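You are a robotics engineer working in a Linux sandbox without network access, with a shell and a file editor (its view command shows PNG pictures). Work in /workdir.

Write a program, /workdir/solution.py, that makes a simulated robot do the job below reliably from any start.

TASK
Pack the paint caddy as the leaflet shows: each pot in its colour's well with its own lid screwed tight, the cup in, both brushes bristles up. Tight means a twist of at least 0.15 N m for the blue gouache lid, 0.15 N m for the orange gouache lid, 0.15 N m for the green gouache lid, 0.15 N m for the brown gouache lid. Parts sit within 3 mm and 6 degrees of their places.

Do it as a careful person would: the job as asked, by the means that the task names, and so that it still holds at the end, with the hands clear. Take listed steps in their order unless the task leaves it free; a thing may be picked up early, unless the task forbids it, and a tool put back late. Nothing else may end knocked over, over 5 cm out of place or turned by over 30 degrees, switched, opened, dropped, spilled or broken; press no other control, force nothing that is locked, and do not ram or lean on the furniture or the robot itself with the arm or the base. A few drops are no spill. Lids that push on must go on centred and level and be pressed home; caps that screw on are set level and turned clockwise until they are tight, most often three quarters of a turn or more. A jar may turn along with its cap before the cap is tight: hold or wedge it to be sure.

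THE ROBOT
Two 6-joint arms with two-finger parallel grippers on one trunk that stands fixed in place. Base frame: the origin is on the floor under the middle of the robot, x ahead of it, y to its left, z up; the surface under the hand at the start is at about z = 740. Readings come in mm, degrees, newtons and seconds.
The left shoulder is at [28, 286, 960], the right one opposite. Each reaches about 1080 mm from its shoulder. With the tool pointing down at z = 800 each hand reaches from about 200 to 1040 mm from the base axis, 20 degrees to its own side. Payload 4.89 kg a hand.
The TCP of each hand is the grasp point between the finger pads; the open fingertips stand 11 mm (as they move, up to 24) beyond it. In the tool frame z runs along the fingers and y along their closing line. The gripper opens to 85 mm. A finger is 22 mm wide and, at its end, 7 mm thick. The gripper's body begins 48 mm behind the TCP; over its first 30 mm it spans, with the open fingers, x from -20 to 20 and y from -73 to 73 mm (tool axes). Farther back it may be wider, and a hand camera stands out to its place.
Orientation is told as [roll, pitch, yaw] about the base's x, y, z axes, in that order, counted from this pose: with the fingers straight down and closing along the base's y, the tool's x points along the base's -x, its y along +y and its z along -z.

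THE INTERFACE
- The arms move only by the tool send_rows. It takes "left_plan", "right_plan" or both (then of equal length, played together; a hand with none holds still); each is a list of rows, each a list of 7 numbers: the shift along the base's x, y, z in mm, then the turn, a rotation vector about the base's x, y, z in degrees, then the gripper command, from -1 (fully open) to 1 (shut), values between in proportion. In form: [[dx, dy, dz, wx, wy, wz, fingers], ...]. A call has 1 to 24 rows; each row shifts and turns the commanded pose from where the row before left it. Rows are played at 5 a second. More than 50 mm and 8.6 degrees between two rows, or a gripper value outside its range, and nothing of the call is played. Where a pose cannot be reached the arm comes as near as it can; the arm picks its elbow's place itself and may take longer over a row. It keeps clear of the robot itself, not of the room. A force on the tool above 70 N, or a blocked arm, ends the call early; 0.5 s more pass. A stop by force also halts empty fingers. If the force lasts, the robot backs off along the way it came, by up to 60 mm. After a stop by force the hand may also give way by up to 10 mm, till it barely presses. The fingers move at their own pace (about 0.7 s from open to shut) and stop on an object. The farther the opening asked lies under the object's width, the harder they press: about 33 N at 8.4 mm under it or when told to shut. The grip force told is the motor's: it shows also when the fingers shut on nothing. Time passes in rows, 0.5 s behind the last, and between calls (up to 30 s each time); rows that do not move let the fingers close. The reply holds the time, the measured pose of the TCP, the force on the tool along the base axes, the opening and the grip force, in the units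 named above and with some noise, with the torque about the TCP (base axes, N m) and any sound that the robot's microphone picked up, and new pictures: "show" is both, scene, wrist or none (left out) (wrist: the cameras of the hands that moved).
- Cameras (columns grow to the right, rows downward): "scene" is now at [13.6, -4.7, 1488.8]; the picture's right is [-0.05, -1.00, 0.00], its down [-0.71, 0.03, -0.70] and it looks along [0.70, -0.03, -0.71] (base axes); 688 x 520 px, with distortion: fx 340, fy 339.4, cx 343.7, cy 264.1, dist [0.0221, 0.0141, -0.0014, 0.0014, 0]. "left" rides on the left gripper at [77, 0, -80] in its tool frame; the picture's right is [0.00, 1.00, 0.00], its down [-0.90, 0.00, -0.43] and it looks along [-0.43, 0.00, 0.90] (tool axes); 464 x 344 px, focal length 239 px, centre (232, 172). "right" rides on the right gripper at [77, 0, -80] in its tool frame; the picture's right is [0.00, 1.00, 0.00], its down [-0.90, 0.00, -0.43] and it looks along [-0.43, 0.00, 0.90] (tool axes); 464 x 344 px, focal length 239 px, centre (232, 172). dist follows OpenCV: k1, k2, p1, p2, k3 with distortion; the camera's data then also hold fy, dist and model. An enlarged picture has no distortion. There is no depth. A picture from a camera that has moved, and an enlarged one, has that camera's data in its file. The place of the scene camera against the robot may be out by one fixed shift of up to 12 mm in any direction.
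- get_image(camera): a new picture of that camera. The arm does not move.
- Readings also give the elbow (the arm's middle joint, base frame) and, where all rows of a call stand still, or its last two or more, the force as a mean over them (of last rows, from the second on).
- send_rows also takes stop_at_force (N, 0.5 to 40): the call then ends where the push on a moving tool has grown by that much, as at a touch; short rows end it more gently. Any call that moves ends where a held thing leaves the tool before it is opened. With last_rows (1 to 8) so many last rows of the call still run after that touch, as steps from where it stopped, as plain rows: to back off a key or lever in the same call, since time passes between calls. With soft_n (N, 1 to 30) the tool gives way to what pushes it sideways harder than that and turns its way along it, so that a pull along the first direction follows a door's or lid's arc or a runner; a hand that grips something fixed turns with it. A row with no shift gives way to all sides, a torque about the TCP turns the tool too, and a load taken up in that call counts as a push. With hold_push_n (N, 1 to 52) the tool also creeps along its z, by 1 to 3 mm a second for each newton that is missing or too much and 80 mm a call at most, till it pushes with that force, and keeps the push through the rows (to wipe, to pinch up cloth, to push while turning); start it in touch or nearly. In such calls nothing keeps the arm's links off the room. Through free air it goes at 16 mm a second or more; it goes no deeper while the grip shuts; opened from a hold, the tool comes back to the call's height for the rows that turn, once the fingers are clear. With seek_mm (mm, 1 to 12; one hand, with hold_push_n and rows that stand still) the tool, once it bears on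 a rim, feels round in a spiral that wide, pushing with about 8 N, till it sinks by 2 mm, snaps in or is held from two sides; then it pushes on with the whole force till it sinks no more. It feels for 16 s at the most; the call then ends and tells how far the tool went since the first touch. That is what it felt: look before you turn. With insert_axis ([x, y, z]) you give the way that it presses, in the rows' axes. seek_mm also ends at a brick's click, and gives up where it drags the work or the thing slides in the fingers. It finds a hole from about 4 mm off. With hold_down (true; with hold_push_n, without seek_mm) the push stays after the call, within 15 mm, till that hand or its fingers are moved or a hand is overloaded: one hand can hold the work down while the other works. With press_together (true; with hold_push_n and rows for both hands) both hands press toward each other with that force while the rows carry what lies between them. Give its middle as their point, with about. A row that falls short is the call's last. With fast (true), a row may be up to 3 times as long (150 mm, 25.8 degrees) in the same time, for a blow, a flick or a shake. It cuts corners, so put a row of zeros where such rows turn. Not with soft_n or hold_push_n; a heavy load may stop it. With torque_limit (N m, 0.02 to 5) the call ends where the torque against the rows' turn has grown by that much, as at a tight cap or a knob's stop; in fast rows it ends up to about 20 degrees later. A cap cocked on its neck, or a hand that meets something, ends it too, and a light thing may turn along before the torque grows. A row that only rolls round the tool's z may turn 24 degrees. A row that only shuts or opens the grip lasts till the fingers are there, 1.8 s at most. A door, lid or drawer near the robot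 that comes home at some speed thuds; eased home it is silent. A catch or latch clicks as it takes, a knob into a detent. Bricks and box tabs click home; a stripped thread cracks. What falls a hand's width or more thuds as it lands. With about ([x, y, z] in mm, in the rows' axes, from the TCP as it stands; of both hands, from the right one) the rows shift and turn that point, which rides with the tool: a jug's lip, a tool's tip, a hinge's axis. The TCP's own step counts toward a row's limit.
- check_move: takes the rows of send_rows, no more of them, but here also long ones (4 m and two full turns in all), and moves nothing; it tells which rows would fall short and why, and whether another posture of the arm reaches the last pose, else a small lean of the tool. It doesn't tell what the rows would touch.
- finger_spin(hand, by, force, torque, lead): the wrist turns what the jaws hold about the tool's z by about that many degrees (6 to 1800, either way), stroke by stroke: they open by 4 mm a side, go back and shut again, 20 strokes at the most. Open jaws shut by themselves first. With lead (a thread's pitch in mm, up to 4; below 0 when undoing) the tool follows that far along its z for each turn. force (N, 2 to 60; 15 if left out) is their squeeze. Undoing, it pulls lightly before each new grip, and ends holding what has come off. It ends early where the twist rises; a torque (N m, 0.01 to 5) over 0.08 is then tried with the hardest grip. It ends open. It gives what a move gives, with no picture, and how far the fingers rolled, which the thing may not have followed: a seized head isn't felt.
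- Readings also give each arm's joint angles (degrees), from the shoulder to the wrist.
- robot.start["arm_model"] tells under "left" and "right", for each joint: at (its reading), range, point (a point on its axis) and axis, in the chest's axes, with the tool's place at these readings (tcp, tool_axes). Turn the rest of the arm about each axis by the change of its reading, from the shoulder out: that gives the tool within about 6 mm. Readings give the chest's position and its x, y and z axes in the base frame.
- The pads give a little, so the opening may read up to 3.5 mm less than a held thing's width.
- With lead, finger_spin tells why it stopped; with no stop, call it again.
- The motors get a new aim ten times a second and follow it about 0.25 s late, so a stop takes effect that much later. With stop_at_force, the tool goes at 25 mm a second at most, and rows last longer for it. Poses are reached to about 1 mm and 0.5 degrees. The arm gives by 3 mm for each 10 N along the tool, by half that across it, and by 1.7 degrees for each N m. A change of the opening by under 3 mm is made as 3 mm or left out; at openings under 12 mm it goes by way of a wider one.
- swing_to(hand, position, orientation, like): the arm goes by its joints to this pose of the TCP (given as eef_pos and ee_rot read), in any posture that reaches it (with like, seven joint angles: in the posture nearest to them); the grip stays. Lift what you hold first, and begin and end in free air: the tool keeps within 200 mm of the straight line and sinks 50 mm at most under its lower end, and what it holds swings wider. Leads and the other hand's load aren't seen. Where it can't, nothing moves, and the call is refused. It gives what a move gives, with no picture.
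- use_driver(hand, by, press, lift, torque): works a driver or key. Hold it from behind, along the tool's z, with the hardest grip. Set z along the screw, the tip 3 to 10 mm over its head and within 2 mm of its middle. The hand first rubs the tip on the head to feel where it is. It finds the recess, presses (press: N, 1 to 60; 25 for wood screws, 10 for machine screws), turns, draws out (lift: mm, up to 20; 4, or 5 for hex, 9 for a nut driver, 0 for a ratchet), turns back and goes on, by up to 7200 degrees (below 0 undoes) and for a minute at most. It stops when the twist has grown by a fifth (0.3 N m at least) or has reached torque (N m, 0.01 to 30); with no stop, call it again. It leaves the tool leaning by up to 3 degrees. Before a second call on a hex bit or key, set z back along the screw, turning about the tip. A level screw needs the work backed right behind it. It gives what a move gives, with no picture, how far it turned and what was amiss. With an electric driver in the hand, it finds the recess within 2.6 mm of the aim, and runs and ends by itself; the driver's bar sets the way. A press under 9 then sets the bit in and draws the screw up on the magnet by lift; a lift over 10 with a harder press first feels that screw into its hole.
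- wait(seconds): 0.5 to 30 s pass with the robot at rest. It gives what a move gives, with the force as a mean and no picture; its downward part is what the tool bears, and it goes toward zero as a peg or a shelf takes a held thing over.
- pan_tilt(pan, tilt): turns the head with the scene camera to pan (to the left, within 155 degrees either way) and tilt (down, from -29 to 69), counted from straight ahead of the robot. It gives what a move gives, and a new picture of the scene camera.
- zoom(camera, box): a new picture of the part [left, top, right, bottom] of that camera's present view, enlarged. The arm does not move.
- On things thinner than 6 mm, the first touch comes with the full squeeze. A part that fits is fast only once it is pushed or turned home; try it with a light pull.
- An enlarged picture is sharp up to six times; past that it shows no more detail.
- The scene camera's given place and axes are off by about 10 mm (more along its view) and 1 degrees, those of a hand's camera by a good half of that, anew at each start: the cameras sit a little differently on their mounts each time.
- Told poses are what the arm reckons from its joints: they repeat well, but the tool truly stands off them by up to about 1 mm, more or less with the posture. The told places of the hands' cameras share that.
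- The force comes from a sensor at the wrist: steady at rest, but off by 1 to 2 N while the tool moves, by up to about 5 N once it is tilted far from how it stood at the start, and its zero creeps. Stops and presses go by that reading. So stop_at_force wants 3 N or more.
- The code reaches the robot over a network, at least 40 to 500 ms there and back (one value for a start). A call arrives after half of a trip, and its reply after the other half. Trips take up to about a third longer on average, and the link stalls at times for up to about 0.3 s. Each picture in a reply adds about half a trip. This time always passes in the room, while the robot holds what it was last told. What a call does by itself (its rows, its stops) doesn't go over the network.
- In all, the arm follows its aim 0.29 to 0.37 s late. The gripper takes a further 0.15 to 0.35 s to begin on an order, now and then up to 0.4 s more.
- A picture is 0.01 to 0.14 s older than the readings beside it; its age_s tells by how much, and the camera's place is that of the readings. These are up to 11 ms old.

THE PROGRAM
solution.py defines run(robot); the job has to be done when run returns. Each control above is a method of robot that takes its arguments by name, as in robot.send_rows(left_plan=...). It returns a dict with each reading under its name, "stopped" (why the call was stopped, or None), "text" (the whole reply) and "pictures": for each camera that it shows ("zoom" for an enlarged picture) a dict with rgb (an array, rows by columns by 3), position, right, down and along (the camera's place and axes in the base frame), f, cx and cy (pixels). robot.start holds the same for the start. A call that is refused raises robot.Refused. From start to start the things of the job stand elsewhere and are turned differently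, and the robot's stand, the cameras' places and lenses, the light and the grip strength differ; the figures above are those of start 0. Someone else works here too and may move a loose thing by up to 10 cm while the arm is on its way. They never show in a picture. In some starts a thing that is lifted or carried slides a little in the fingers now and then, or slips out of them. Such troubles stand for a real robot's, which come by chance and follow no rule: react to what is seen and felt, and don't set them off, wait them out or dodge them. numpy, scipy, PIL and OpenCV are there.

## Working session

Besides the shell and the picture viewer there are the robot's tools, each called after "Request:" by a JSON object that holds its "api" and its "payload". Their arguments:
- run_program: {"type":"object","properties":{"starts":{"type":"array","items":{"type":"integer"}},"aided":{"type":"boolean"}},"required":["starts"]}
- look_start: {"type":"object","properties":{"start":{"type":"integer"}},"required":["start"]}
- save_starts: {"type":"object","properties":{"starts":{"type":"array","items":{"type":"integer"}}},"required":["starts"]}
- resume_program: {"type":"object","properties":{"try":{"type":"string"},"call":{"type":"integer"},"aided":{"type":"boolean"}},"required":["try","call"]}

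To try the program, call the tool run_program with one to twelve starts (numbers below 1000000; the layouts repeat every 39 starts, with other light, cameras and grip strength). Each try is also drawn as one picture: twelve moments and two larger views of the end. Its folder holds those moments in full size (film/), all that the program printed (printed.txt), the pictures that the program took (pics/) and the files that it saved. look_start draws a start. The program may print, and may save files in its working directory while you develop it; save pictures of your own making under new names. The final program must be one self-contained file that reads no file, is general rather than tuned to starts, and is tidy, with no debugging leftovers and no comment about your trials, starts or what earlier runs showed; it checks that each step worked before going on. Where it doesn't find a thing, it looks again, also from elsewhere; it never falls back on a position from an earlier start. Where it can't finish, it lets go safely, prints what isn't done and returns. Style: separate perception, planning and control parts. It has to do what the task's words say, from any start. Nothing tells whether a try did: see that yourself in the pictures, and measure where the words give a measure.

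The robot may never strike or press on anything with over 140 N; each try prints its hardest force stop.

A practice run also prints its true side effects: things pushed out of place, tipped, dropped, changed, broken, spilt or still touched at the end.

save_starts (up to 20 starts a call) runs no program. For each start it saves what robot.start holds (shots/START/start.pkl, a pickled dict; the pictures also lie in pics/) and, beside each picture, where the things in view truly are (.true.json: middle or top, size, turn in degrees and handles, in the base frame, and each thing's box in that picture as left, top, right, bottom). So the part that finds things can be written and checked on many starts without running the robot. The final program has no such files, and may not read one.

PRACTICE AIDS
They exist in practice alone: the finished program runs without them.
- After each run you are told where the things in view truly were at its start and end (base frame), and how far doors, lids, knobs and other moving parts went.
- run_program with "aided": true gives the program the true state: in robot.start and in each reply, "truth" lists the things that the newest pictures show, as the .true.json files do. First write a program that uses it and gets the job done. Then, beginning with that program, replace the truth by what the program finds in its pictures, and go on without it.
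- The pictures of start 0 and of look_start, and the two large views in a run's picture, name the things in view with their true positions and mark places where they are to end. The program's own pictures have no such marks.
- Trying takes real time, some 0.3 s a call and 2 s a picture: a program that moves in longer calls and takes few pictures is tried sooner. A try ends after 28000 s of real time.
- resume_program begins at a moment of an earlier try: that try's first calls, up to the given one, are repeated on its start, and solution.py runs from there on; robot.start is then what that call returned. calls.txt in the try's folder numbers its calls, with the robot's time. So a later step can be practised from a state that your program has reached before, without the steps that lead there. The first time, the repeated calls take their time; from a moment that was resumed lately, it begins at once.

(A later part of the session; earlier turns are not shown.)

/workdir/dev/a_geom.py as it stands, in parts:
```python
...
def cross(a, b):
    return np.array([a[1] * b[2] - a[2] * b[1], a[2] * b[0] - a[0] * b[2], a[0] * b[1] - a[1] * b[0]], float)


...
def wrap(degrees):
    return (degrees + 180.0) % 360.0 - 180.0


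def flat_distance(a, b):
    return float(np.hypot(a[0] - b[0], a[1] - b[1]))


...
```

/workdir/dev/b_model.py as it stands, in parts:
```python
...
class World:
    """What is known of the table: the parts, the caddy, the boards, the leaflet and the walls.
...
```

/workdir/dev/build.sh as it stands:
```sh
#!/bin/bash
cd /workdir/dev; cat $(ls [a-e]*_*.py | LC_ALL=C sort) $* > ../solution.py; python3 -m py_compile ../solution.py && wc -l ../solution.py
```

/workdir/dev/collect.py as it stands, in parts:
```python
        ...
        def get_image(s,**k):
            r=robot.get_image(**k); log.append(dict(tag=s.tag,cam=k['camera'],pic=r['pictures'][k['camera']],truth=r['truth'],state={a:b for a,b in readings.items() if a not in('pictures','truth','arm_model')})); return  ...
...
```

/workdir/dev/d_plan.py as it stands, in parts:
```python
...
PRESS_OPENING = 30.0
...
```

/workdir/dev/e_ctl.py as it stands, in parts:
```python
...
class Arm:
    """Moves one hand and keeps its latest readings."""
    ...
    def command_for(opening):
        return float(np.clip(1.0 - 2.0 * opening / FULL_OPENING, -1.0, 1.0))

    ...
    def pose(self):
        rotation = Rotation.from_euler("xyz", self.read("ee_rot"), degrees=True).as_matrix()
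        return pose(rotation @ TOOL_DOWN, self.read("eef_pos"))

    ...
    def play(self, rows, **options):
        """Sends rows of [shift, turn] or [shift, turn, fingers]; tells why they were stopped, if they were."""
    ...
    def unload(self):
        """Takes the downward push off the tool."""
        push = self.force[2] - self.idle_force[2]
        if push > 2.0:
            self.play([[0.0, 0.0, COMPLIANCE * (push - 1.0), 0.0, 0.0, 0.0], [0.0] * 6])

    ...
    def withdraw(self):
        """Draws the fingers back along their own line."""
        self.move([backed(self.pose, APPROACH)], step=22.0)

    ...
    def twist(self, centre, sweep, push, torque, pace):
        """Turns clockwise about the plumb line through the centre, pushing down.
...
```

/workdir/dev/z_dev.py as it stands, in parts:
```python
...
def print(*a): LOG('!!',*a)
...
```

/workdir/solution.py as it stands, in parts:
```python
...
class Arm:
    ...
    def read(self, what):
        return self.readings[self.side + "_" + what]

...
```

```bash
cd /workdir/dev && cat c0_cam.py c0b_paint.py c1_caddy.py c3_bench.py; ./build.sh; cat > unused.py <<'E'
import ast,re,collections
src=open('/workdir/solution.py').read(); t=ast.parse(src)
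words=collections.Counter(re.findall(r'[A-Za-z_]\w*',re.sub(r'""".*?"""|#[^\n]*','',src,flags=re.S)))
names=set()
for n in ast.walk(t):
    if isinstance(n,(ast.FunctionDef,ast.ClassDef)): names.add(n.name)
    if isinstance(n,ast.Name) and isinstance(n.ctx,ast.Store): names.add(n.id)
    if isinstance(n,ast.Attribute) and isinstance(n.ctx,ast.Store): names.add(n.attr)
    if isinstance(n,ast.alias): names.add((n.asname or n.name).split('.')[0])
print('once:',[n for n in names if words[n]<2])
for f in ast.walk(t):
    if isinstance(f,ast.FunctionDef):
        loads={n.id for n in ast.walk(f) if isinstance(n,ast.Name) and isinstance(n.ctx,ast.Load)}
        st={n.id for n in ast.walk(f) if isinstance(n,ast.Name) and isinstance(n.ctx,ast.Store)}|{a.arg for a in f.args.args}
        u=[x for x in st-loads if x not in('_','self')]
        if u: print(f.name,u)
print('long',[i+1 for i,l in enumerate(src.split('\n')) if len(l)>125], max(map(len,src.split('\n'))))
E
python3 unused.py
```

```text
# ======================================================================================
# Perception: cameras
# ======================================================================================

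HAND_CAMERA = pose(np.column_stack([[0.0, 1.0, 0.0], unit([-0.9026, 0.0, -0.4305]), unit([-0.4305, 0.0, 0.9026])]),
                   [77.0, 0.0, -80.0])


class Camera:
    """One camera, with the correction of its told pose (a pose in the camera's own frame)."""

    def __init__(self, name, picture):
        self.name, self.error, self.gains = name, np.eye(4), np.ones(3, np.float32)
        self.whole = View(self, picture)
        self.balance([self.whole])

    def balance(self, views):
        """Takes the colour cast out, by the colour of the table's top."""
        pixels = np.vstack([cv2.blur(v.rgb, (5, 5)).reshape(-1, 3) for v in views]).astype(np.float32) / 255.0
        table = pixels[paint_map(pixels[None] * self.gains, "table")[0] > 0.9]
        if len(table) > 2000:
            self.gains = (TABLE_COLOUR / np.median(table / table[:, 1:2], axis=0)).astype(np.float32)


class View:
    """A picture with the camera's pose and lens."""

    def __init__(self, camera, picture, hand=None):
        self.camera, self.rgb, self.hand = camera, np.asarray(picture["rgb"]), hand
        left, _, right = np.linalg.svd(np.column_stack([picture["right"], picture["down"], picture["along"]]))
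        self.told = pose(left @ right, picture["position"])
        self.focal = np.array([picture["f"], picture.get("fy", picture["f"])], float)
        self.centre = np.array([picture["cx"], picture["cy"]], float)
        self.dist = np.array(picture["dist"], float) if picture.get("dist") is not None else None
        self.size = np.array(self.rgb.shape[1::-1], float)
        self.tone = np.sqrt(self.rgb.astype(np.float32) / 255.0 + 0.02)
        self.maps = {}

    def paint(self, name):
        if name == "orange" and self.hand and self.hand.load:
            name = "shaded orange"
        key = (name, tuple(self.camera.gains))
        if key not in self.maps:
            smooth = cv2.GaussianBlur(self.rgb.astype(np.float32) / 255.0, (0, 0), 0.8)
            self.maps[key] = paint_map(smooth * self.camera.gains, name).astype(np.float32)
        return self.maps[key]

    @property
    def frame(self):
        return self.told @ self.camera.error

    def project(self, points, frame=None):
        """Pixel places; the picture's top left corner is (0, 0)."""
        frame = self.frame if frame is None else frame
        local = (np.asarray(points, float) - frame[:3, 3]) @ frame[:3, :3]
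        plane = local[..., :2] / np.maximum(local[..., 2:], 1e-3)
        if self.dist is not None:
            k1, k2, p1, p2, k3 = self.dist
            x, y = plane[..., 0], plane[..., 1]
            square = np.minimum(x * x + y * y, 4.0)
            gain = 1 + square * (k1 + square * (k2 + square * k3))
            plane = np.stack([x * gain + 2 * p1 * x * y + p2 * (square + 2 * x * x),
                              y * gain + p1 * (square + 2 * y * y) + 2 * p2 * x * y], -1)
        return self.centre + self.focal * plane

    def on_level(self, pixels, z):
        """Where the rays of these pixels meet a level plane (for pictures without distortion)."""
        plane = (np.asarray(pixels, float) - self.centre) / self.focal
        frame = self.frame
        rays = np.concatenate([plane, np.ones(plane.shape[:-1] + (1,))], -1) @ frame[:3, :3].T
        return frame[:3, 3] + rays * (z - frame[2, 3]) / np.minimum(rays[..., 2:], -1e-3)

    def scale(self, point):
        """Pixels for each millimetre at that point."""
        frame = self.frame
        return float(self.focal[0] / max((point - frame[:3, 3]) @ frame[:3, 2], 1.0))

    def inside(self, pixels, margin=1.0):
        return np.all((pixels >= margin) & (pixels <= self.size - margin), axis=-1)


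class Eyes:
    """Takes pictures, whole or enlarged round given points."""

    def __init__(self, robot):
        self.robot = robot
        self.cameras = {name: Camera(name, picture) for name, picture in robot.start["pictures"].items()}

    def aim_head(self, pan, tilt):
        camera = self.cameras["scene"]
        camera.whole = View(camera, self.robot.pan_tilt(pan=pan, tilt=tilt)["pictures"]["scene"])

    def whole(self, name, hand=None):
        return View(self.cameras[name], self.robot.get_image(camera=name)["pictures"][name], hand)

    def close_up(self, name, points, hand=None):
        camera = self.cameras[name]
        lens = camera.whole
        pixels = lens.project(points, hand.tool @ HAND_CAMERA @ camera.error if hand else None)
        lower, upper = pixels.min(0), pixels.max(0)
        size = lens.size * np.clip(((upper - lower) / lens.size).max(), 1 / 6, 1.0)
        corner = np.clip((lower + upper - size) / 2, 0.0, lens.size - size)
        box = [int(round(v)) for v in (*corner, *(corner + size))]
        return View(camera, self.robot.zoom(camera=name, box=box)["pictures"]["zoom"], hand)


def cube(centre, half):
    return np.asarray(centre, float) + np.array(
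        [[x, y, z] for x in (-1, 1) for y in (-1, 1) for z in (-1, 1)], float) * half


def ramp(values, low, high):
    return np.clip((values - low) / (high - low), 0.0, 1.0)


TABLE_COLOUR = np.array([0.865, 1.0, 0.82])


def paint_map(rgb, name):
    """How much each pixel (white-balanced, 0 to 1) looks like that paint or material, from 0 to 1."""
    hue, saturation, value = cv2.split(cv2.cvtColor(rgb, cv2.COLOR_RGB2HSV))
    chroma = saturation * value
    hues = lambda low, high, soft: ramp(np.abs(wrap(hue - (low + high) / 2)), (high - low) / 2 + soft, (high - low) / 2)
    rules = {
        "blue": lambda: hues(198, 235, 10) * ramp(saturation, 0.15, 0.3),
        "green": lambda: hues(92, 140, 15) * ramp(saturation, 0.33, 0.43),
        "orange": lambda: hues(14, 41, 4) * ramp(chroma, 0.44, 0.52) * ramp(saturation, 0.52, 0.62),
        "shaded orange": lambda: np.maximum(rules["orange"](), hues(10, 28, 4) * ramp(saturation, 0.66, 0.76)),
        "brown": lambda: hues(12, 26, 4) * ramp(saturation, 0.2, 0.35) * ramp(chroma, 0.52, 0.44),
        "red": lambda: np.maximum(hues(-8, 9, 4) * ramp(saturation, 0.2, 0.35), hues(0, 13, 3) * ramp(saturation, 0.8, 0.86)),
        "yellow": lambda: np.maximum(hues(46, 64, 3) * ramp(saturation, 0.42, 0.55),
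                                     hues(35, 50, 3) * ramp(saturation, 0.78, 0.86) * ramp(value, 0.9, 0.8)),
        "white": lambda: np.maximum(ramp(saturation, 0.13, 0.08),
                                    hues(0, 52, 12) * ramp(saturation, 0.34 - 0.12 * value, 0.26 - 0.12 * value)),
        "blue ring": lambda: rules["blue"](),
        "green ring": lambda: hues(88, 140, 15) * ramp(saturation, 0.22, 0.32),
        "orange ring": lambda: hues(24, 44, 5) * ramp(chroma, 0.38, 0.5),
        "brown ring": lambda: hues(12, 31, 5) * ramp(saturation, 0.3, 0.42) * ramp(value, 0.8, 0.68),
        "wood": lambda: hues(32, 58, 8) * ramp(saturation, 0.08, 0.16) * ramp(saturation, 0.68, 0.56),
        "table": lambda: hues(62, 160, 10) * ramp(saturation, 0.07, 0.11) * ramp(saturation, 0.42, 0.34)
        * ramp(value, 0.1, 0.2),
    }
    return rules[name]()


# ======================================================================================
# Perception: edges, the caddy and the cameras' calibration
# ======================================================================================

def sample(image, pixels):
    """Bilinear samples of an image at pixel places of shape (rows, columns, 2)."""
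    pixels = np.clip(np.asarray(pixels, np.float32) - 0.5, -5.0, 5000.0)
    return cv2.remap(image, pixels[..., 0], pixels[..., 1], cv2.INTER_LINEAR, borderMode=cv2.BORDER_REPLICATE)


class TopView:
    """Pictures laid onto a level plane; rows run along x and columns along y."""

    def __init__(self, lower, upper, cell):
        self.lower, self.cell = np.array(lower[:2], float), cell
        self.grid = np.stack(np.meshgrid(np.arange(lower[0], upper[0], cell), np.arange(lower[1], upper[1], cell),
                                         indexing="ij"), -1)

    def lay(self, views, z, layer):
        points = np.dstack([self.grid, np.full(self.grid.shape[:2], z)])
        out, depth = np.zeros(points.shape[:2], np.float32), np.zeros(points.shape[:2])
        for view in views:
            pixels = view.project(points)
            margin = np.minimum(pixels, view.size - pixels).min(-1)
            out = np.where(margin > depth, sample(layer(view), pixels), out)
            depth = np.maximum(depth, margin)
        return out

    def point(self, row, column):
        return self.lower + self.cell * np.array([row, column], float)


def search_caddy(views, lower, upper, yaws):
    """The caddy's frame where its coloured rings match best, and how well (about 1 at best)."""
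    top = TopView(lower, upper, 2.0)
    radius = np.hypot(*np.mgrid[-20:21, -20:21]) * top.cell
    ring = (radius > RING_RADII[0]) & (radius < RING_RADII[1])
    around = (radius > RING_RADII[1] + 3.0) & (radius < RING_RADII[1] + 9.0)
    kernel = (ring / ring.sum() - around / around.sum()).astype(np.float32)
    match = {c: cv2.filter2D(top.lay(views, TABLE_Z + CADDY_SIZE[2], lambda v: v.paint(c + " ring")), -1, kernel)
             for c in COLOURS}
    best = (-np.inf, None)
    for yaw in yaws:
        total = 0.0
        for colour, response in match.items():
            shift = turn([0, 0, yaw])[:2, :2] @ WELLS[colour] / top.cell
            total = total + cv2.warpAffine(response, np.array([[1, 0, -shift[1]], [0, 1, -shift[0]]]), response.shape[::-1])
        row, column = np.unravel_index(np.argmax(total), total.shape)
        if total[row, column] > best[0]:
            best = (float(total[row, column]), level_frame(*top.point(row, column), yaw))
    return best[1], best[0] / len(COLOURS)


class Edges:
    """Edge points found in a picture, each with the model point that belongs on it."""

    def __init__(self, view, model, pixels, normals, scale):
        self.view, self.model, self.pixels, self.normals, self.scale = view, model, pixels, normals, scale

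    def misses(self, frame, camera_frame=None):
        """How far, in mm, each model point lies off its edge when the model is at that frame."""
        shown = self.view.project(apply(frame, self.model), camera_frame)
        return ((shown - self.pixels) * self.normals).sum(-1) / self.scale


def scan_edges(view, pixels, normals, reach, gap, inner, outer=None):
    """Along each outward normal, the offset of the best colour edge and its strength.

    inner and outer are maps of how well a pixel fits the inside and the outside of the edge;
    they are read `gap` pixels to either side. Near edges are preferred."""
    pace = 0.5 if reach < 14.0 else reach / 28.0
    lag, count = max(int(round(gap / pace)), 2), int(np.ceil(reach / pace))
    offsets = np.arange(-count - lag - 1, count + lag + 2) * pace
    lines = pixels[:, None] + offsets[None, :, None] * normals[:, None]
    tangents = normals[:, None, ::-1] * [1, -1] * max(0.6 * gap, 1.0)
    colour = sum(sample(view.tone, lines + k * tangents) for k in (-1, 0, 1)) / 3
    slope = np.linalg.norm(ndimage.gaussian_filter1d(colour, 0.4 * lag, axis=1, order=1), axis=-1) * lag
    slope = slope[:, lag:-lag]
    fit = np.ones(slope.shape)
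    if inner is not None:
        inside = ndimage.uniform_filter1d(sample(inner, lines), lag, axis=1)
        beyond = 1.0 - inside if outer is None else ndimage.uniform_filter1d(sample(outer, lines), lag, axis=1)
        fit = inside[:, :-2 * lag] * beyond[:, 2 * lag:]
    left, middle, right = slope[:, :-2], slope[:, 1:-1], slope[:, 2:]
    offsets = offsets[lag + 1:-lag - 1]
    strength = np.where((middle >= left) & (middle > right), fit[:, 1:-1] * middle / (middle + 0.03), 0.0)
    pick = np.argmax(strength * np.exp(-0.5 * (offsets / (0.8 * reach)) ** 2), axis=1)
    rows = np.arange(len(pick))
    left, middle, right = left[rows, pick], middle[rows, pick], right[rows, pick]
    found = offsets[pick] + pace * np.clip(0.5 * (left - right) / np.minimum(left - 2 * middle + right, -1e-9), -1, 1)
    usable = view.inside(pixels + found[:, None] * normals, gap + 1.0)
    return found, strength[rows, pick] * usable


def loop_normals(pixels):
    """Outward normals of a closed convex curve in a picture."""
    normals = unit((np.roll(pixels, -1, 0) - np.roll(pixels, 1, 0))[:, ::-1] * [1, -1])
    return normals * np.sign(((pixels - pixels.mean(0)) * normals).sum())


def ring_edges(view, caddy, reach_mm, camera_frame=None, world=None):
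    """The edges of the four coloured rings, near where that caddy frame puts them.

    With a world, the rims of the plain well and of the holes count too, and what is hidden is left out."""
    circles = [(WELLS[c], RING_RADII[1], CADDY_SIZE[2], c + " ring") for c in COLOURS]
    if world:
        circles += [(HOLES[n], PARTS[n][0].radius + PLAY, BLOCK_SIZE[2], None) for n in HOLES]
        circles += [(WELLS["cup"], CUP.radius + PLAY, CADDY_SIZE[2], None)]
    parts = []
    for (x, y), radius, height, paint in circles:
        angles = np.linspace(0, 2 * np.pi, 60 if radius > 15.0 else 36, endpoint=False)
        model = np.column_stack([x + radius * np.cos(angles), y + radius * np.sin(angles), np.full(len(angles), height)])
        pixels, scale = view.project(apply(caddy, model), camera_frame), view.scale(apply(caddy, [x, y, height]))
        normals = loop_normals(pixels)
        found, strength = scan_edges(view, pixels, normals, np.clip(reach_mm * scale, 2.0, 40.0), np.clip(1.3 * scale, 1.8, 8.0),
                                     view.paint(paint) if paint else None, view.paint("wood"))
        keep = strength > (0.12 if paint else 0.5)
        if world:
            keep &= in_sight(view, apply(caddy, model), world)
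        parts.append((model[keep], (pixels + found[:, None] * normals)[keep], normals[keep], np.full(keep.sum(), scale)))
    return Edges(view, *[np.concatenate(column) for column in zip(*parts)])


def nudge(values):
    """A small pose change from a shift (mm) and a turn (degrees)."""
    return pose(turn(values[3:6]), values[:3])


def robust(misses, width):
    """Residuals that grow ever more slowly past `width`, so that false edges count little."""
    return np.sign(misses) * np.sqrt(np.log1p((misses / width) ** 2))


def ring_sighting(view, caddy):
    """The rings' edges in a picture whose camera may be well off its told pose; None if they don't show."""
    middle = caddy[:3, 3]
    rough, match = search_caddy([view], middle - 190.0, middle + 190.0, yaw_of(caddy) + np.arange(-8, 9, 2))
    if match < 0.15:
        return None
    change, told = np.zeros(6), view.frame
    for reach in (5.0, 3.0, 1.5):
        edges = ring_edges(view, rough, reach, told @ nudge(change))
        if len(edges.model) < 70:
            return None
        change = least_squares(lambda v: np.concatenate([robust(edges.misses(rough, told @ nudge(v)), reach / 4),
                                                         v / [15, 15, 15, 2, 2, 2]]), change, method="lm").x
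    keep = np.abs(edges.misses(rough, told @ nudge(change))) < 0.7
    return Edges(view, edges.model[keep], edges.pixels[keep], edges.normals[keep], edges.scale[keep])


def calibrate(sightings, caddy):
    """Sets each camera's error from sightings of the rings, and gives the caddy's true frame.

    Each hand sighting gets a small shift of its own, as the arm's told pose is a little out."""
    cameras = list({s.view.camera.name: s.view.camera for s in sightings}.values())
    spread = np.concatenate([[8, 8, 12, 1, 1, 1] if c.name == "scene" else [4, 4, 5, .5, .5, .5] for c in cameras]
                            + [[0.5, 0.5, 0.5, 0.08, 0.08, 0.08]] * len(sightings))

    def unpack(values):
        changes = [nudge(v) for v in values[3:].reshape(-1, 6)]
        frame = level_frame(*(caddy[:2, 3] + values[:2]), yaw_of(caddy) + values[2])
        return frame, dict(zip([c.name for c in cameras], changes)), changes[len(cameras):]

    def residuals(values):
        frame, errors, slack = unpack(values)
        return np.concatenate([s.misses(frame, s.view.told @ errors[s.view.camera.name] @ own) / 0.3
                               for s, own in zip(sightings, slack)] + [values[3:] / spread])

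    frame, errors, _ = unpack(least_squares(residuals, np.zeros(3 + len(spread)), method="lm").x)
    for camera in cameras:
        camera.error = errors[camera.name]
    return frame


def track_caddy(view, world, focus):
    """The caddy's frame as this picture shows it, most exact near the focus; None if it isn't where it was."""
    caddy, change = world.caddy, np.zeros(4)
    frame_of = lambda v: shifted(turned_about(caddy, focus, v[3] * UP), v[:3])
    for reach in (3.5, 2.0, 1.3):
        edges = ring_edges(view, frame_of(change), reach, world=world)
        if len(edges.model) < 25:
            return None
        weights = 1.0 / np.hypot(1.0, np.linalg.norm(apply(caddy, edges.model) - focus, axis=1) / 70.0)
        change = least_squares(lambda v: np.concatenate([weights * robust(edges.misses(frame_of(v)), reach / 4),
                                                         v / [6.0, 6.0, 1.0, 0.7]]), change + 1e-3, method="lm").x
    agreeing = np.abs(edges.misses(frame_of(change))) < 0.6
    return frame_of(change) if agreeing.sum() >= 22 and agreeing.mean() > 0.6 else None


# ======================================================================================
# Perception: the bench
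# ======================================================================================

BENCH_LOWER, BENCH_UPPER = np.array([250.0, -900.0]), np.array([1500.0, 650.0])
TABLE_RIM = 18.0


def measure_bench(view, world):
    """Sets where the table's free top ends: at its front edge, at the leaflet and at the walls."""
    top = TopView(BENCH_LOWER, BENCH_UPPER, 4.0)
    table = ndimage.binary_closing(top.lay([view], TABLE_Z, lambda v: v.paint("table")) > 0.5)
    labels, _ = ndimage.label(ndimage.binary_opening(table, iterations=3))
    areas = np.where(labels > 0, np.bincount(labels.ravel())[labels], 0)
    main, patches = areas == areas.max(), areas * top.cell ** 2 > 2500.0
    x, y = top.grid[..., 0], top.grid[..., 1]
    aside = np.abs(y[0] - world.caddy[1, 3])
    world.front_edge = float(np.median(np.where(main, x, np.inf).min(0)[aside < 400.0]))
    depths = np.where(patches, x, 0.0).max(0)
    foot = max(float(np.percentile(depths[aside < 130.0], 70)) - 6.0, world.caddy[0, 3] + 100.0)
    paper = top.lay([view], TABLE_Z, lambda v: v.paint("white")) - table
    cover = ndimage.uniform_filter1d(paper[np.abs(x[:, 0] - foot - 25.0) < 12.0].mean(0), int(LEAFLET_WIDTH / top.cell))
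    world.leaflet_foot = np.array([foot, y[0, np.argmax(np.where(aside < 200.0, cover, -1.0))]])
    world.far_wall = max(float(np.percentile(depths, 85)) - 5.0, foot)
    rows = (x[:, 0] > world.front_edge + 40.0) & (x[:, 0] < foot)
    world.right_wall = float(np.percentile(np.where(patches, y, BENCH_UPPER[1]).min(1)[rows], 40)) - TABLE_RIM


def find_boards(views, world):
    """The two wooden boards beside the caddy."""
    top = TopView([world.front_edge, world.right_wall], [world.far_wall, BENCH_UPPER[1]], 2.0)
    level = TABLE_Z + BOARD_SIZE[2]
    bright = np.median(np.concatenate([v.tone[..., 0][v.paint("wood") > 0.9] for v in views]))
    wood = top.lay(views, level, lambda v: v.paint("wood") * ramp(v.tone[..., 0] / bright, 0.7, 0.82))
    table = top.lay(views, level, lambda v: v.paint("table"))
    points = np.dstack([top.grid, np.full(wood.shape, level)])
    evidence = (wood - table) * (Box(world.caddy, CADDY_SIZE).distance(points) > 8.0)
    reach = np.stack(np.meshgrid(*[np.arange(-110, 111) * top.cell] * 2, [1.0], indexing="ij"), -1)[:, :, 0]
    boards = []
    for side in (1.0, -1.0):
        best = (0.25, None)
        for yaw in np.arange(-8.0, 8.1, 1.0):
            depth = outside_distance(np.abs(reach @ turn([0, 0, yaw]))[..., :2] - np.array(BOARD_SIZE[:2]) / 2)
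            kernel = (np.clip(-depth, -1.0, 1.0) * (np.abs(depth) < 20.0)).astype(np.float32)
            fit = cv2.filter2D(evidence.astype(np.float32), -1, kernel / np.abs(kernel).sum(), borderType=cv2.BORDER_CONSTANT)
            fit *= side * (top.grid[..., 1] - world.caddy[1, 3]) > 120.0
            row, column = np.unravel_index(np.argmax(fit), fit.shape)
            if fit[row, column] > best[0]:
                best = (fit[row, column], Box(level_frame(*top.point(row, column), yaw), BOARD_SIZE))
        boards += [best[1]] if best[1] else []
    return boards


def rack_under(brush):
    """The rails and stops that carry a brush which lies on the rack."""
    yaw = np.degrees(np.arctan2(brush.axis[1], brush.axis[0]))
    frames = [level_frame(*(brush.centre + offset * brush.axis)[:2], yaw, TABLE_Z + BOARD_SIZE[2]) for offset in RAIL_OFFSETS]
    return [Box(frame, size) for frame in frames for size in (RAIL_SIZE, STOP_SIZE)]
2252 ../solution.py
once: []
long [522, 652, 1046, 1116, 1128, 1489] 129
```

```bash
cd /workdir/dev && grep -h "twist" ../runs/024_start{2,6}/log.txt | sed -e 's/  */ /g' | grep -v "False.*push 10\|push 10 False" | cut -c1-120; for n in 522 652 1046 1116 1128 1489; do sed -n ${n}p ../solution.py; done
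```

```text
 275 521 twist 5/80 push 10 True z 804.4 [ 0.2 -0.1 0.6] T 0.07
 283 537 twist 36/36 push 27 False z 824.4 [-0.9 2.1 27.8] T 0.24
 290 552 twist 35/36 push 27 False z 824.2 [ 0.9 1.1 26.7] T 0.25
 297 567 twist 35/36 push 30 False z 824.0 [-2.4 0.8 29.9] T 0.24
 304 581 twist 36/36 push 30 False z 820.2 [ 1.7 -1.5 26.1] T 0.09
 311 593 twist 3/36 push 30 True z 824.9 [-1.7 -0.1 4.2] T 0.03
 346 672 twist 273/280 push 10 True z 801.8 [-1.1 0. 2.1] T -0.03
 356 696 twist 18/36 push 27 True z 823.1 [-2.2 0.5 4. ] T -0.01
 411 813 twist 261/280 push 10 True z 801.0 [1.4 0.3 0.8] T 0.02
 420 835 twist 14/36 push 27 True z 823.2 [-0.7 0.7 4.1] T 0.02
 455 912 twist 252/280 push 10 True z 801.5 [ 1. 0.6 -0.2] T 0.04
 464 934 twist 13/36 push 27 True z 823.3 [-1.3 -0.3 4.5] T 0.01
 134 282 twist 269/280 push 10 True z 800.9 [-1.3 -0.4 0.9] T -0.03
 143 307 twist 15/36 push 27 True z 822.4 [-2. -0.2 4.3] T -0.04
 185 423 twist 143/280 push 10 True z 798.4 [ 0.3 -0.4 1.6] T -0.01
 193 442 twist 3/36 push 27 True z 822.4 [-0.4 -0.9 3.3] T -0.01
 235 554 twist 272/280 push 10 True z 801.1 [-0.1 -0.4 1.4] T -0.01
 244 580 twist 20/36 push 27 True z 822.4 [-2.5 0.4 5.5] T 0.00
 279 669 twist 279/280 push 10 True z 803.1 [0.2 0.3 1.2] T -0.02
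 288 696 twist 27/36 push 27 True z 822.4 [-0.5 0.8 3.6] T -0.02
        "red": lambda: np.maximum(hues(-8, 9, 4) * ramp(saturation, 0.2, 0.35), hues(0, 13, 3) * ramp(saturation, 0.8, 0.86)),
        found, strength = scan_edges(view, pixels, normals, np.clip(reach_mm * scale, 2.0, 40.0), np.clip(1.3 * scale, 1.8, 8.0),
    ridge = np.percentile((tone - np.maximum(np.minimum.accumulate(tone), np.minimum.accumulate(tone[::-1])[::-1])).max(0), 70)
            fit = cv2.filter2D(evidence.astype(np.float32), -1, kernel / np.abs(kernel).sum(), borderType=cv2.BORDER_CONSTANT)
    frames = [level_frame(*(brush.centre + offset * brush.axis)[:2], yaw, TABLE_Z + BOARD_SIZE[2]) for offset in RAIL_OFFSETS]
                cost = crowding(gap) + self.strain(frame) + 0.1 * angle_between(rotation[:, 2], -UP) + 20 * abs(rotation[2, 1])
```

```bash
cd /workdir/dev && sed -e 's/  */ /g' ../runs/024_start6/log.txt | awk '($1>=274 && $1<=292)' | cut -c1-120; ls ../runs/024_start6 ; cat > z_twist.py <<'E'


def run(robot):
    world=World(); readings=dict(robot.start)
    side=min(('left','right'),key=lambda s:readings[s+'_eef_pos'][2])
    class K: pass
    arm=Arm.__new__(Arm); arm.robot,arm.readings,arm.side=robot,readings,side; arm.fingers=Arm.command_for(PRESS_OPENING); arm.load=None; arm.idle_force=arm.force
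    def T():
        t={x['name']:x for x in robot.get_image(camera=side)['truth']}
        lid=min((x for n,x in t.items() if n.endswith('gouache lid')),key=lambda x:flat_distance(x['centre'],arm.pose[:3,3]))
        pot=t.get(lid['name'].replace(' lid',' pot'))
        return lid,pot
    lid,pot=T(); c=np.array(lid['centre']); y0=lid['yaw']; p0=pot['yaw']; print(lid['name'],lid['centre'],y0,p0)
    o=dict(hold_push_n=27.0,insert_axis=[0.,0.,-1.],hold_down=True)
    arm.play([[0.]*6]*5,**o); t0=arm.read('wrist_torque')[2]; out=[]
    for sgn in (-1,1):
        for i in range(16):
            about=[float(v) for v in (c-arm.pose[:3,3])*[1,1,0]]
            arm.play([[0.]*5+[sgn*2.5],[0.]*6],about=about,**o)
            tq=np.array(arm.read('wrist_torque'))+np.cross((arm.pose[:3,3]-c)/1000,arm.force)
            lid,pot=T(); out.append('%.2f@%.0f/%.0f'%(tq[2],wrap(y0-lid['yaw']-(p0-pot['yaw'])),wrap(p0-pot['yaw'])))
            if sgn<0 and abs(tq[2])>0.28: break
        out.append('\n')
    print(' '.join(out))
E
./build.sh z_twist.py
```

```text
 279 669 twist 279/280 push 10 True z 803.1 [0.2 0.3 1.2] T -0.02
 286 688 lower short -1.0 F [-0.3 0.3 1.6]
 288 696 twist 27/36 push 27 True z 822.4 [-0.5 0.8 3.6] T -0.02
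calls.txt
film
film.png
log.txt
pics
printed.txt
solution.py
views.pkl
2276 ../solution.py
```

Request:
{"api": "resume_program", "payload": {"try": "024_start6", "call": 286, "aided": true}}

```text
start 6: the program ran to its end; ended at 752 s after 66 calls; force stops 0; side effects: pc lid green is still touched; picture: runs/025_start6/film.png
truly, at the start (base frame, mm): wooden paint caddy middle [824.0, -82.0, 758.0], turned -89.0 degrees; blue gouache pot middle [854.0, 142.0, 777.0], turned 59.0 degrees; orange gouache pot middle [930.0, 279.0, 777.0], turned 100.0 degrees; green gouache pot middle [689.0, -49.0, 765.0], turned 125.0 degrees; brown gouache pot middle [662.0, -148.0, 765.0], turned -162.0 degrees; white brush cup middle [683.0, 129.0, 763.0], turned -139.0 degrees; thick stencil brush middle [900.0, -277.0, 770.0], turned -91.0 degrees; thin stencil brush middle [899.0, -337.0, 768.0], turned -91.0 degrees; blue gouache lid middle [870.0, -474.0, 758.0], turned -94.0 degrees; orange gouache lid middle [714.0, -501.0, 756.0], turned -7.0 degrees; green gouache lid middle [775.0, -249.0, 758.0], turned -10.0 degrees; brown gouache lid middle [889.0, -385.0, 758.0], turned -155.0 degrees
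truly, at the end (base frame, mm): wooden paint caddy middle [825.0, -81.0, 758.0], turned -89.0 degrees; blue gouache pot middle [786.0, -4.0, 771.0], turned -99.0 degrees; orange gouache pot middle [787.0, -82.0, 771.0], turned 34.0 degrees; green gouache pot middle [788.0, -160.0, 771.0], turned 119.0 degrees; brown gouache pot middle [865.0, -3.0, 771.0], turned 167.0 degrees; white brush cup middle [683.0, 129.0, 763.0], turned -139.0 degrees; thick stencil brush middle [900.0, -277.0, 770.0], turned -91.0 degrees; thin stencil brush middle [899.0, -337.0, 768.0], turned -91.0 degrees; blue gouache lid middle [786.0, -4.0, 793.0], turned -43.0 degrees; orange gouache lid middle [787.0, -82.0, 793.0], turned -112.0 degrees; green gouache lid middle [788.0, -160.0, 793.0], turned 106.0 degrees; brown gouache lid middle [865.0, -3.0, 793.0], turned 16.0 degrees; lid ware board middle [861.0, -372.0, 753.0], turned -91.0 degrees; paint caddy leaflet middle [1140.0, -75.0, 873.0], turned -90.0 degrees; paint pot ware board middle [866.0, 220.0, 746.0], turned -89.0 degrees
green gouache lid [787.0, -160.0, 793.0] 107.0 117.0
0.06@3/0 0.07@4/1 0.08@6/2 0.08@7/3 0.07@9/4 0.09@10/5 0.09@12/6 0.07@13/7 0.08@14/9 0.10@15/10 0.09@16/12 0.07@17/13 0.07@17/15 0.10@19/16 0.10@20/17 0.10@19/19 
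 -0.07@18/18 -0.06@18/16 -0.08@17/15 -0.11@16/13 -0.10@15/12 -0.10@15/10 -0.08@14/9 -0.08@12/8 -0.10@12/6 -0.08@10/5 -0.10@9/4 -0.07@8/2 -0.06@7/1 -0.06@5/0 -0.05@4/-1 -0.06@3/-2
```

```bash
cd /workdir/dev && python3 - <<'E'
s=open('z_twist.py').read()
i=s.index("    o=dict(hold_push_n")
s=s[:i]+'''    def go(sweep,tq):
        turned,st=arm.twist(c,sweep,27.0,tq,3.0); f=arm.force-arm.idle_force; w=arm.read('wrist_torque')[2]
        lid,pot=T(); print('sweep %d limit %.2f: turned %.0f stop %d rel %.0f pot %.0f F %.0f T %.2f'%(sweep,tq,turned,'torque' in st,wrap(y0-lid['yaw']-(p0-pot['yaw'])),wrap(p0-pot['yaw']),f[2],w))
    for tq in (0.05,0.08,0.11,0.14): go(-6,tq); go(6,tq)
    go(36,0.28)
    for tq in (0.12,0.16,0.2,0.24,0.28): go(-15,tq)
    go(-15,0.16)
    arm.unload(); arm.withdraw()
'''
open('z_twist.py','w').write(s)
E
./build.sh z_twist.py
```

```text
2273 ../solution.py
```

Request:
{"api": "resume_program", "payload": {"try": "024_start6", "call": 286, "aided": true}}

```text
start 6: the program ran to its end; ended at 754 s after 48 calls; force stops 0; side effects: none; picture: runs/026_start6/film.png
truly, at the start (base frame, mm): wooden paint caddy middle [824.0, -82.0, 758.0], turned -89.0 degrees; blue gouache pot middle [854.0, 142.0, 777.0], turned 59.0 degrees; orange gouache pot middle [930.0, 279.0, 777.0], turned 100.0 degrees; green gouache pot middle [689.0, -49.0, 765.0], turned 125.0 degrees; brown gouache pot middle [662.0, -148.0, 765.0], turned -162.0 degrees; white brush cup middle [683.0, 129.0, 763.0], turned -139.0 degrees; thick stencil brush middle [900.0, -277.0, 770.0], turned -91.0 degrees; thin stencil brush middle [899.0, -337.0, 768.0], turned -91.0 degrees; blue gouache lid middle [870.0, -474.0, 758.0], turned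 -94.0 degrees; orange gouache lid middle [714.0, -501.0, 756.0], turned -7.0 degrees; green gouache lid middle [775.0, -249.0, 758.0], turned -10.0 degrees; brown gouache lid middle [889.0, -385.0, 758.0], turned -155.0 degrees
truly, at the end (base frame, mm): wooden paint caddy middle [826.0, -81.0, 758.0], turned -89.0 degrees; blue gouache pot middle [787.0, -4.0, 771.0], turned -99.0 degrees; orange gouache pot middle [788.0, -81.0, 771.0], turned 34.0 degrees; green gouache pot middle [789.0, -159.0, 771.0], turned 116.0 degrees; brown gouache pot middle [865.0, -2.0, 771.0], turned 167.0 degrees; white brush cup middle [683.0, 129.0, 763.0], turned -139.0 degrees; thick stencil brush middle [900.0, -277.0, 770.0], turned -91.0 degrees; thin stencil brush middle [899.0, -337.0, 768.0], turned -91.0 degrees; blue gouache lid middle [787.0, -4.0, 793.0], turned -43.0 degrees; orange gouache lid middle [788.0, -81.0, 793.0], turned -112.0 degrees; green gouache lid middle [789.0, -159.0, 793.0], turned 93.0 degrees; brown gouache lid middle [865.0, -2.0, 793.0], turned 16.0 degrees; lid ware board middle [861.0, -372.0, 753.0], turned -91.0 degrees; paint caddy leaflet middle [1140.0, -75.0, 873.0], turned -90.0 degrees; paint pot ware board middle [866.0, 220.0, 746.0], turned -89.0 degrees
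green gouache lid [787.0, -160.0, 793.0] 107.0 117.0
sweep -6 limit 0.05: turned -0 stop 1 rel -1 pot 0 F 3 T 0.02
sweep 6 limit 0.05: turned 0 stop 1 rel 0 pot 0 F 3 T -0.05
sweep -6 limit 0.08: turned -0 stop 1 rel -1 pot 0 F 3 T 0.03
sweep 6 limit 0.08: turned 1 stop 1 rel 1 pot 0 F 3 T -0.02
sweep -6 limit 0.11: turned -1 stop 1 rel -1 pot 1 F 4 T 0.03
sweep 6 limit 0.11: turned 1 stop 1 rel 2 pot 0 F 4 T -0.03
sweep -6 limit 0.14: turned -1 stop 1 rel -1 pot 1 F 5 T 0.06
sweep 6 limit 0.14: turned 4 stop 1 rel 4 pot 1 F 4 T -0.02
sweep 36 limit 0.28: turned 22 stop 1 rel 13 pot 6 F 4 T -0.03
sweep -15 limit 0.12: turned -1 stop 1 rel 13 pot 6 F 3 T 0.05
sweep -15 limit 0.16: turned -1 stop 1 rel 13 pot 6 F 3 T 0.04
sweep -15 limit 0.20: turned -2 stop 1 rel 13 pot 6 F 3 T 0.03
sweep -15 limit 0.24: turned -4 stop 1 rel 13 pot 5 F 3 T 0.02
sweep -15 limit 0.28: turned -14 stop 0 rel 13 pot 1 F 25 T -0.15
sweep -15 limit 0.16: turned -1 stop 1 rel 13 pot 1 F 4 T 0.02
```

```bash
cd /workdir/dev && python3 - <<'E'
s=open('z_twist.py').read()
i=s.index("    for tq in (0.05")
s=s[:i]+'''    go(-30,0.5); go(-30,0.5)
    for tq in (0.04,0.06,0.09,0.12): go(6,tq)
    for i in range(9): go(9,0.5)
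    go(-9,0.5); go(-9,0.5)
    arm.unload(); arm.withdraw()
'''
open('z_twist.py','w').write(s)
E
./build.sh z_twist.py
```

```text
2273 ../solution.py
```

Request:
{"api": "resume_program", "payload": {"try": "024_start6", "call": 286, "aided": true}}

```text
start 6: the program ran to its end; ended at 766 s after 54 calls; force stops 0; side effects: none; picture: runs/027_start6/film.png
truly, at the start (base frame, mm): wooden paint caddy middle [824.0, -82.0, 758.0], turned -89.0 degrees; blue gouache pot middle [854.0, 142.0, 777.0], turned 59.0 degrees; orange gouache pot middle [930.0, 279.0, 777.0], turned 100.0 degrees; green gouache pot middle [689.0, -49.0, 765.0], turned 125.0 degrees; brown gouache pot middle [662.0, -148.0, 765.0], turned -162.0 degrees; white brush cup middle [683.0, 129.0, 763.0], turned -139.0 degrees; thick stencil brush middle [900.0, -277.0, 770.0], turned -91.0 degrees; thin stencil brush middle [899.0, -337.0, 768.0], turned -91.0 degrees; blue gouache lid middle [870.0, -474.0, 758.0], turned -94.0 degrees; orange gouache lid middle [714.0, -501.0, 756.0], turned -7.0 degrees; green gouache lid middle [775.0, -249.0, 758.0], turned -10.0 degrees; brown gouache lid middle [889.0, -385.0, 758.0], turned -155.0 degrees
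truly, at the end (base frame, mm): wooden paint caddy middle [826.0, -82.0, 758.0], turned -89.0 degrees; blue gouache pot middle [787.0, -4.0, 771.0], turned -99.0 degrees; orange gouache pot middle [788.0, -82.0, 771.0], turned 34.0 degrees; green gouache pot middle [789.0, -161.0, 771.0], turned 112.0 degrees; brown gouache pot middle [865.0, -3.0, 771.0], turned 167.0 degrees; white brush cup middle [683.0, 129.0, 763.0], turned -139.0 degrees; thick stencil brush middle [900.0, -277.0, 770.0], turned -91.0 degrees; thin stencil brush middle [899.0, -337.0, 768.0], turned -91.0 degrees; blue gouache lid middle [787.0, -4.0, 793.0], turned -43.0 degrees; orange gouache lid middle [788.0, -82.0, 793.0], turned -112.0 degrees; green gouache lid middle [789.0, -161.0, 793.0], turned 85.0 degrees; brown gouache lid middle [865.0, -3.0, 793.0], turned 16.0 degrees; lid ware board middle [861.0, -372.0, 753.0], turned -91.0 degrees; paint caddy leaflet middle [1140.0, -75.0, 873.0], turned -90.0 degrees; paint pot ware board middle [866.0, 220.0, 746.0], turned -89.0 degrees
green gouache lid [787.0, -160.0, 793.0] 107.0 117.0
sweep -30 limit 0.50: turned -30 stop 0 rel -28 pot -2 F 25 T -0.03
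sweep -30 limit 0.50: turned -30 stop 0 rel -56 pot -4 F 27 T -0.05
sweep 6 limit 0.04: turned 3 stop 1 rel -52 pot -4 F 2 T -0.03
sweep 6 limit 0.06: turned 6 stop 0 rel -46 pot -4 F 26 T 0.03
sweep 6 limit 0.09: turned 6 stop 0 rel -40 pot -4 F 26 T 0.04
sweep 6 limit 0.12: turned 6 stop 0 rel -34 pot -4 F 26 T 0.04
sweep 9 limit 0.50: turned 9 stop 0 rel -26 pot -3 F 25 T 0.03
sweep 9 limit 0.50: turned 9 stop 0 rel -17 pot -3 F 27 T 0.04
sweep 9 limit 0.50: turned 9 stop 0 rel -8 pot -3 F 25 T 0.05
sweep 9 limit 0.50: turned 9 stop 0 rel 0 pot -2 F 26 T 0.10
sweep 9 limit 0.50: turned 9 stop 0 rel 8 pot -1 F 25 T 0.13
sweep 9 limit 0.50: turned 9 stop 0 rel 14 pot 1 F 25 T 0.15
sweep 9 limit 0.50: turned 9 stop 0 rel 18 pot 4 F 24 T 0.11
sweep 9 limit 0.50: turned 9 stop 0 rel 20 pot 7 F 25 T 0.12
sweep 9 limit 0.50: turned 9 stop 0 rel 20 pot 11 F 25 T 0.17
sweep -9 limit 0.50: turned -9 stop 0 rel 19 pot 8 F 25 T -0.13
sweep -9 limit 0.50: turned -8 stop 0 rel 17 pot 6 F 25 T -0.10
```

```bash
cd /workdir/dev && cat t30.py; for r in 020 023 024; do timeout 170 python3 t30.py $r; done 2>&1 | cut -c1-150
```

```text
import pickle,sys,glob,re,numpy as np
for r in sys.argv[1:]:
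  for d in sorted(glob.glob('/workdir/runs/%s*'%r)):
    S=[pickle.loads(s) for s in pickle.load(open(d+'/views.pkl','rb'))]
    L=open(d+'/log.txt').read(); f=re.search(r'picked \w+ pot w \S+ f (\d+)',L)
    out=[]
    for c in('brown','blue','orange','green'):
        rel=[(s['T'][c+' lid']['yaw']-s['T'][c+' pot']['yaw'],s['T'][c+' pot']['yaw']) for s in S if s['tag']=='is_at' and s['thing']['name']==c+' lid']
        if rel: out.append('%s %.0f (pot %.0f)'%(c[:2],360+(rel[0][0]-rel[-1][0])%360,(rel[0][1]-rel[-1][1]+20)%360-20))
    print(d.split('/')[-1],'grip',f and f[1],*out)
020_start107 grip 23 br 535 (pot 46) bl 540 (pot 64) or 534 (pot 20) gr 534 (pot 20)
020_start80 grip 21 br 540 (pot 14) bl 540 (pot 17) or 535 (pot 17) gr 540 (pot 70)
020_start81 grip 30 br 534 (pot 17) bl 533 (pot 27) or 540 (pot 42) gr 534 (pot 37)
020_start89 grip 40 br 534 (pot 25) bl 539 (pot 22) or 535 (pot 27) gr 540 (pot 43)
023_start1 grip 36 br 536 (pot 18) bl 534 (pot 19) or 537 (pot 20) gr 535 (pot 28)
023_start12 grip 33 br 532 (pot 40) bl 537 (pot 12) or 537 (pot 13) gr 535 (pot 15)
023_start20 grip 27 br 536 (pot 65) bl 534 (pot 23) or 535 (pot 37) gr 539 (pot 18)
023_start23 grip 27 br 540 (pot 31) bl 536 (pot 15) or 533 (pot 26) gr 537 (pot 9)
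023_start6 grip 26 br 536 (pot 30) bl 533 (pot 52) or 537 (pot 70)
023_start8 grip 43 br 540 (pot 38) bl 535 (pot 12) or 536 (pot 25) gr 541 (pot 28)
024_start0 grip 33 br 536 (pot 17) bl 537 (pot 16) or 533 (pot 11) gr 534 (pot 16)
024_start2 grip 40 br 535 (pot 39) bl 534 (pot 35) or 532 (pot 20) gr 533 (pot 11)
024_start27 grip 40 br 536 (pot 10) bl 540 (pot 23) or 540 (pot 40) gr 540 (pot 41)
024_start6 grip 26 br 533 (pot 31) bl 540 (pot 159) or 534 (pot 37) gr 540 (pot 44)
```

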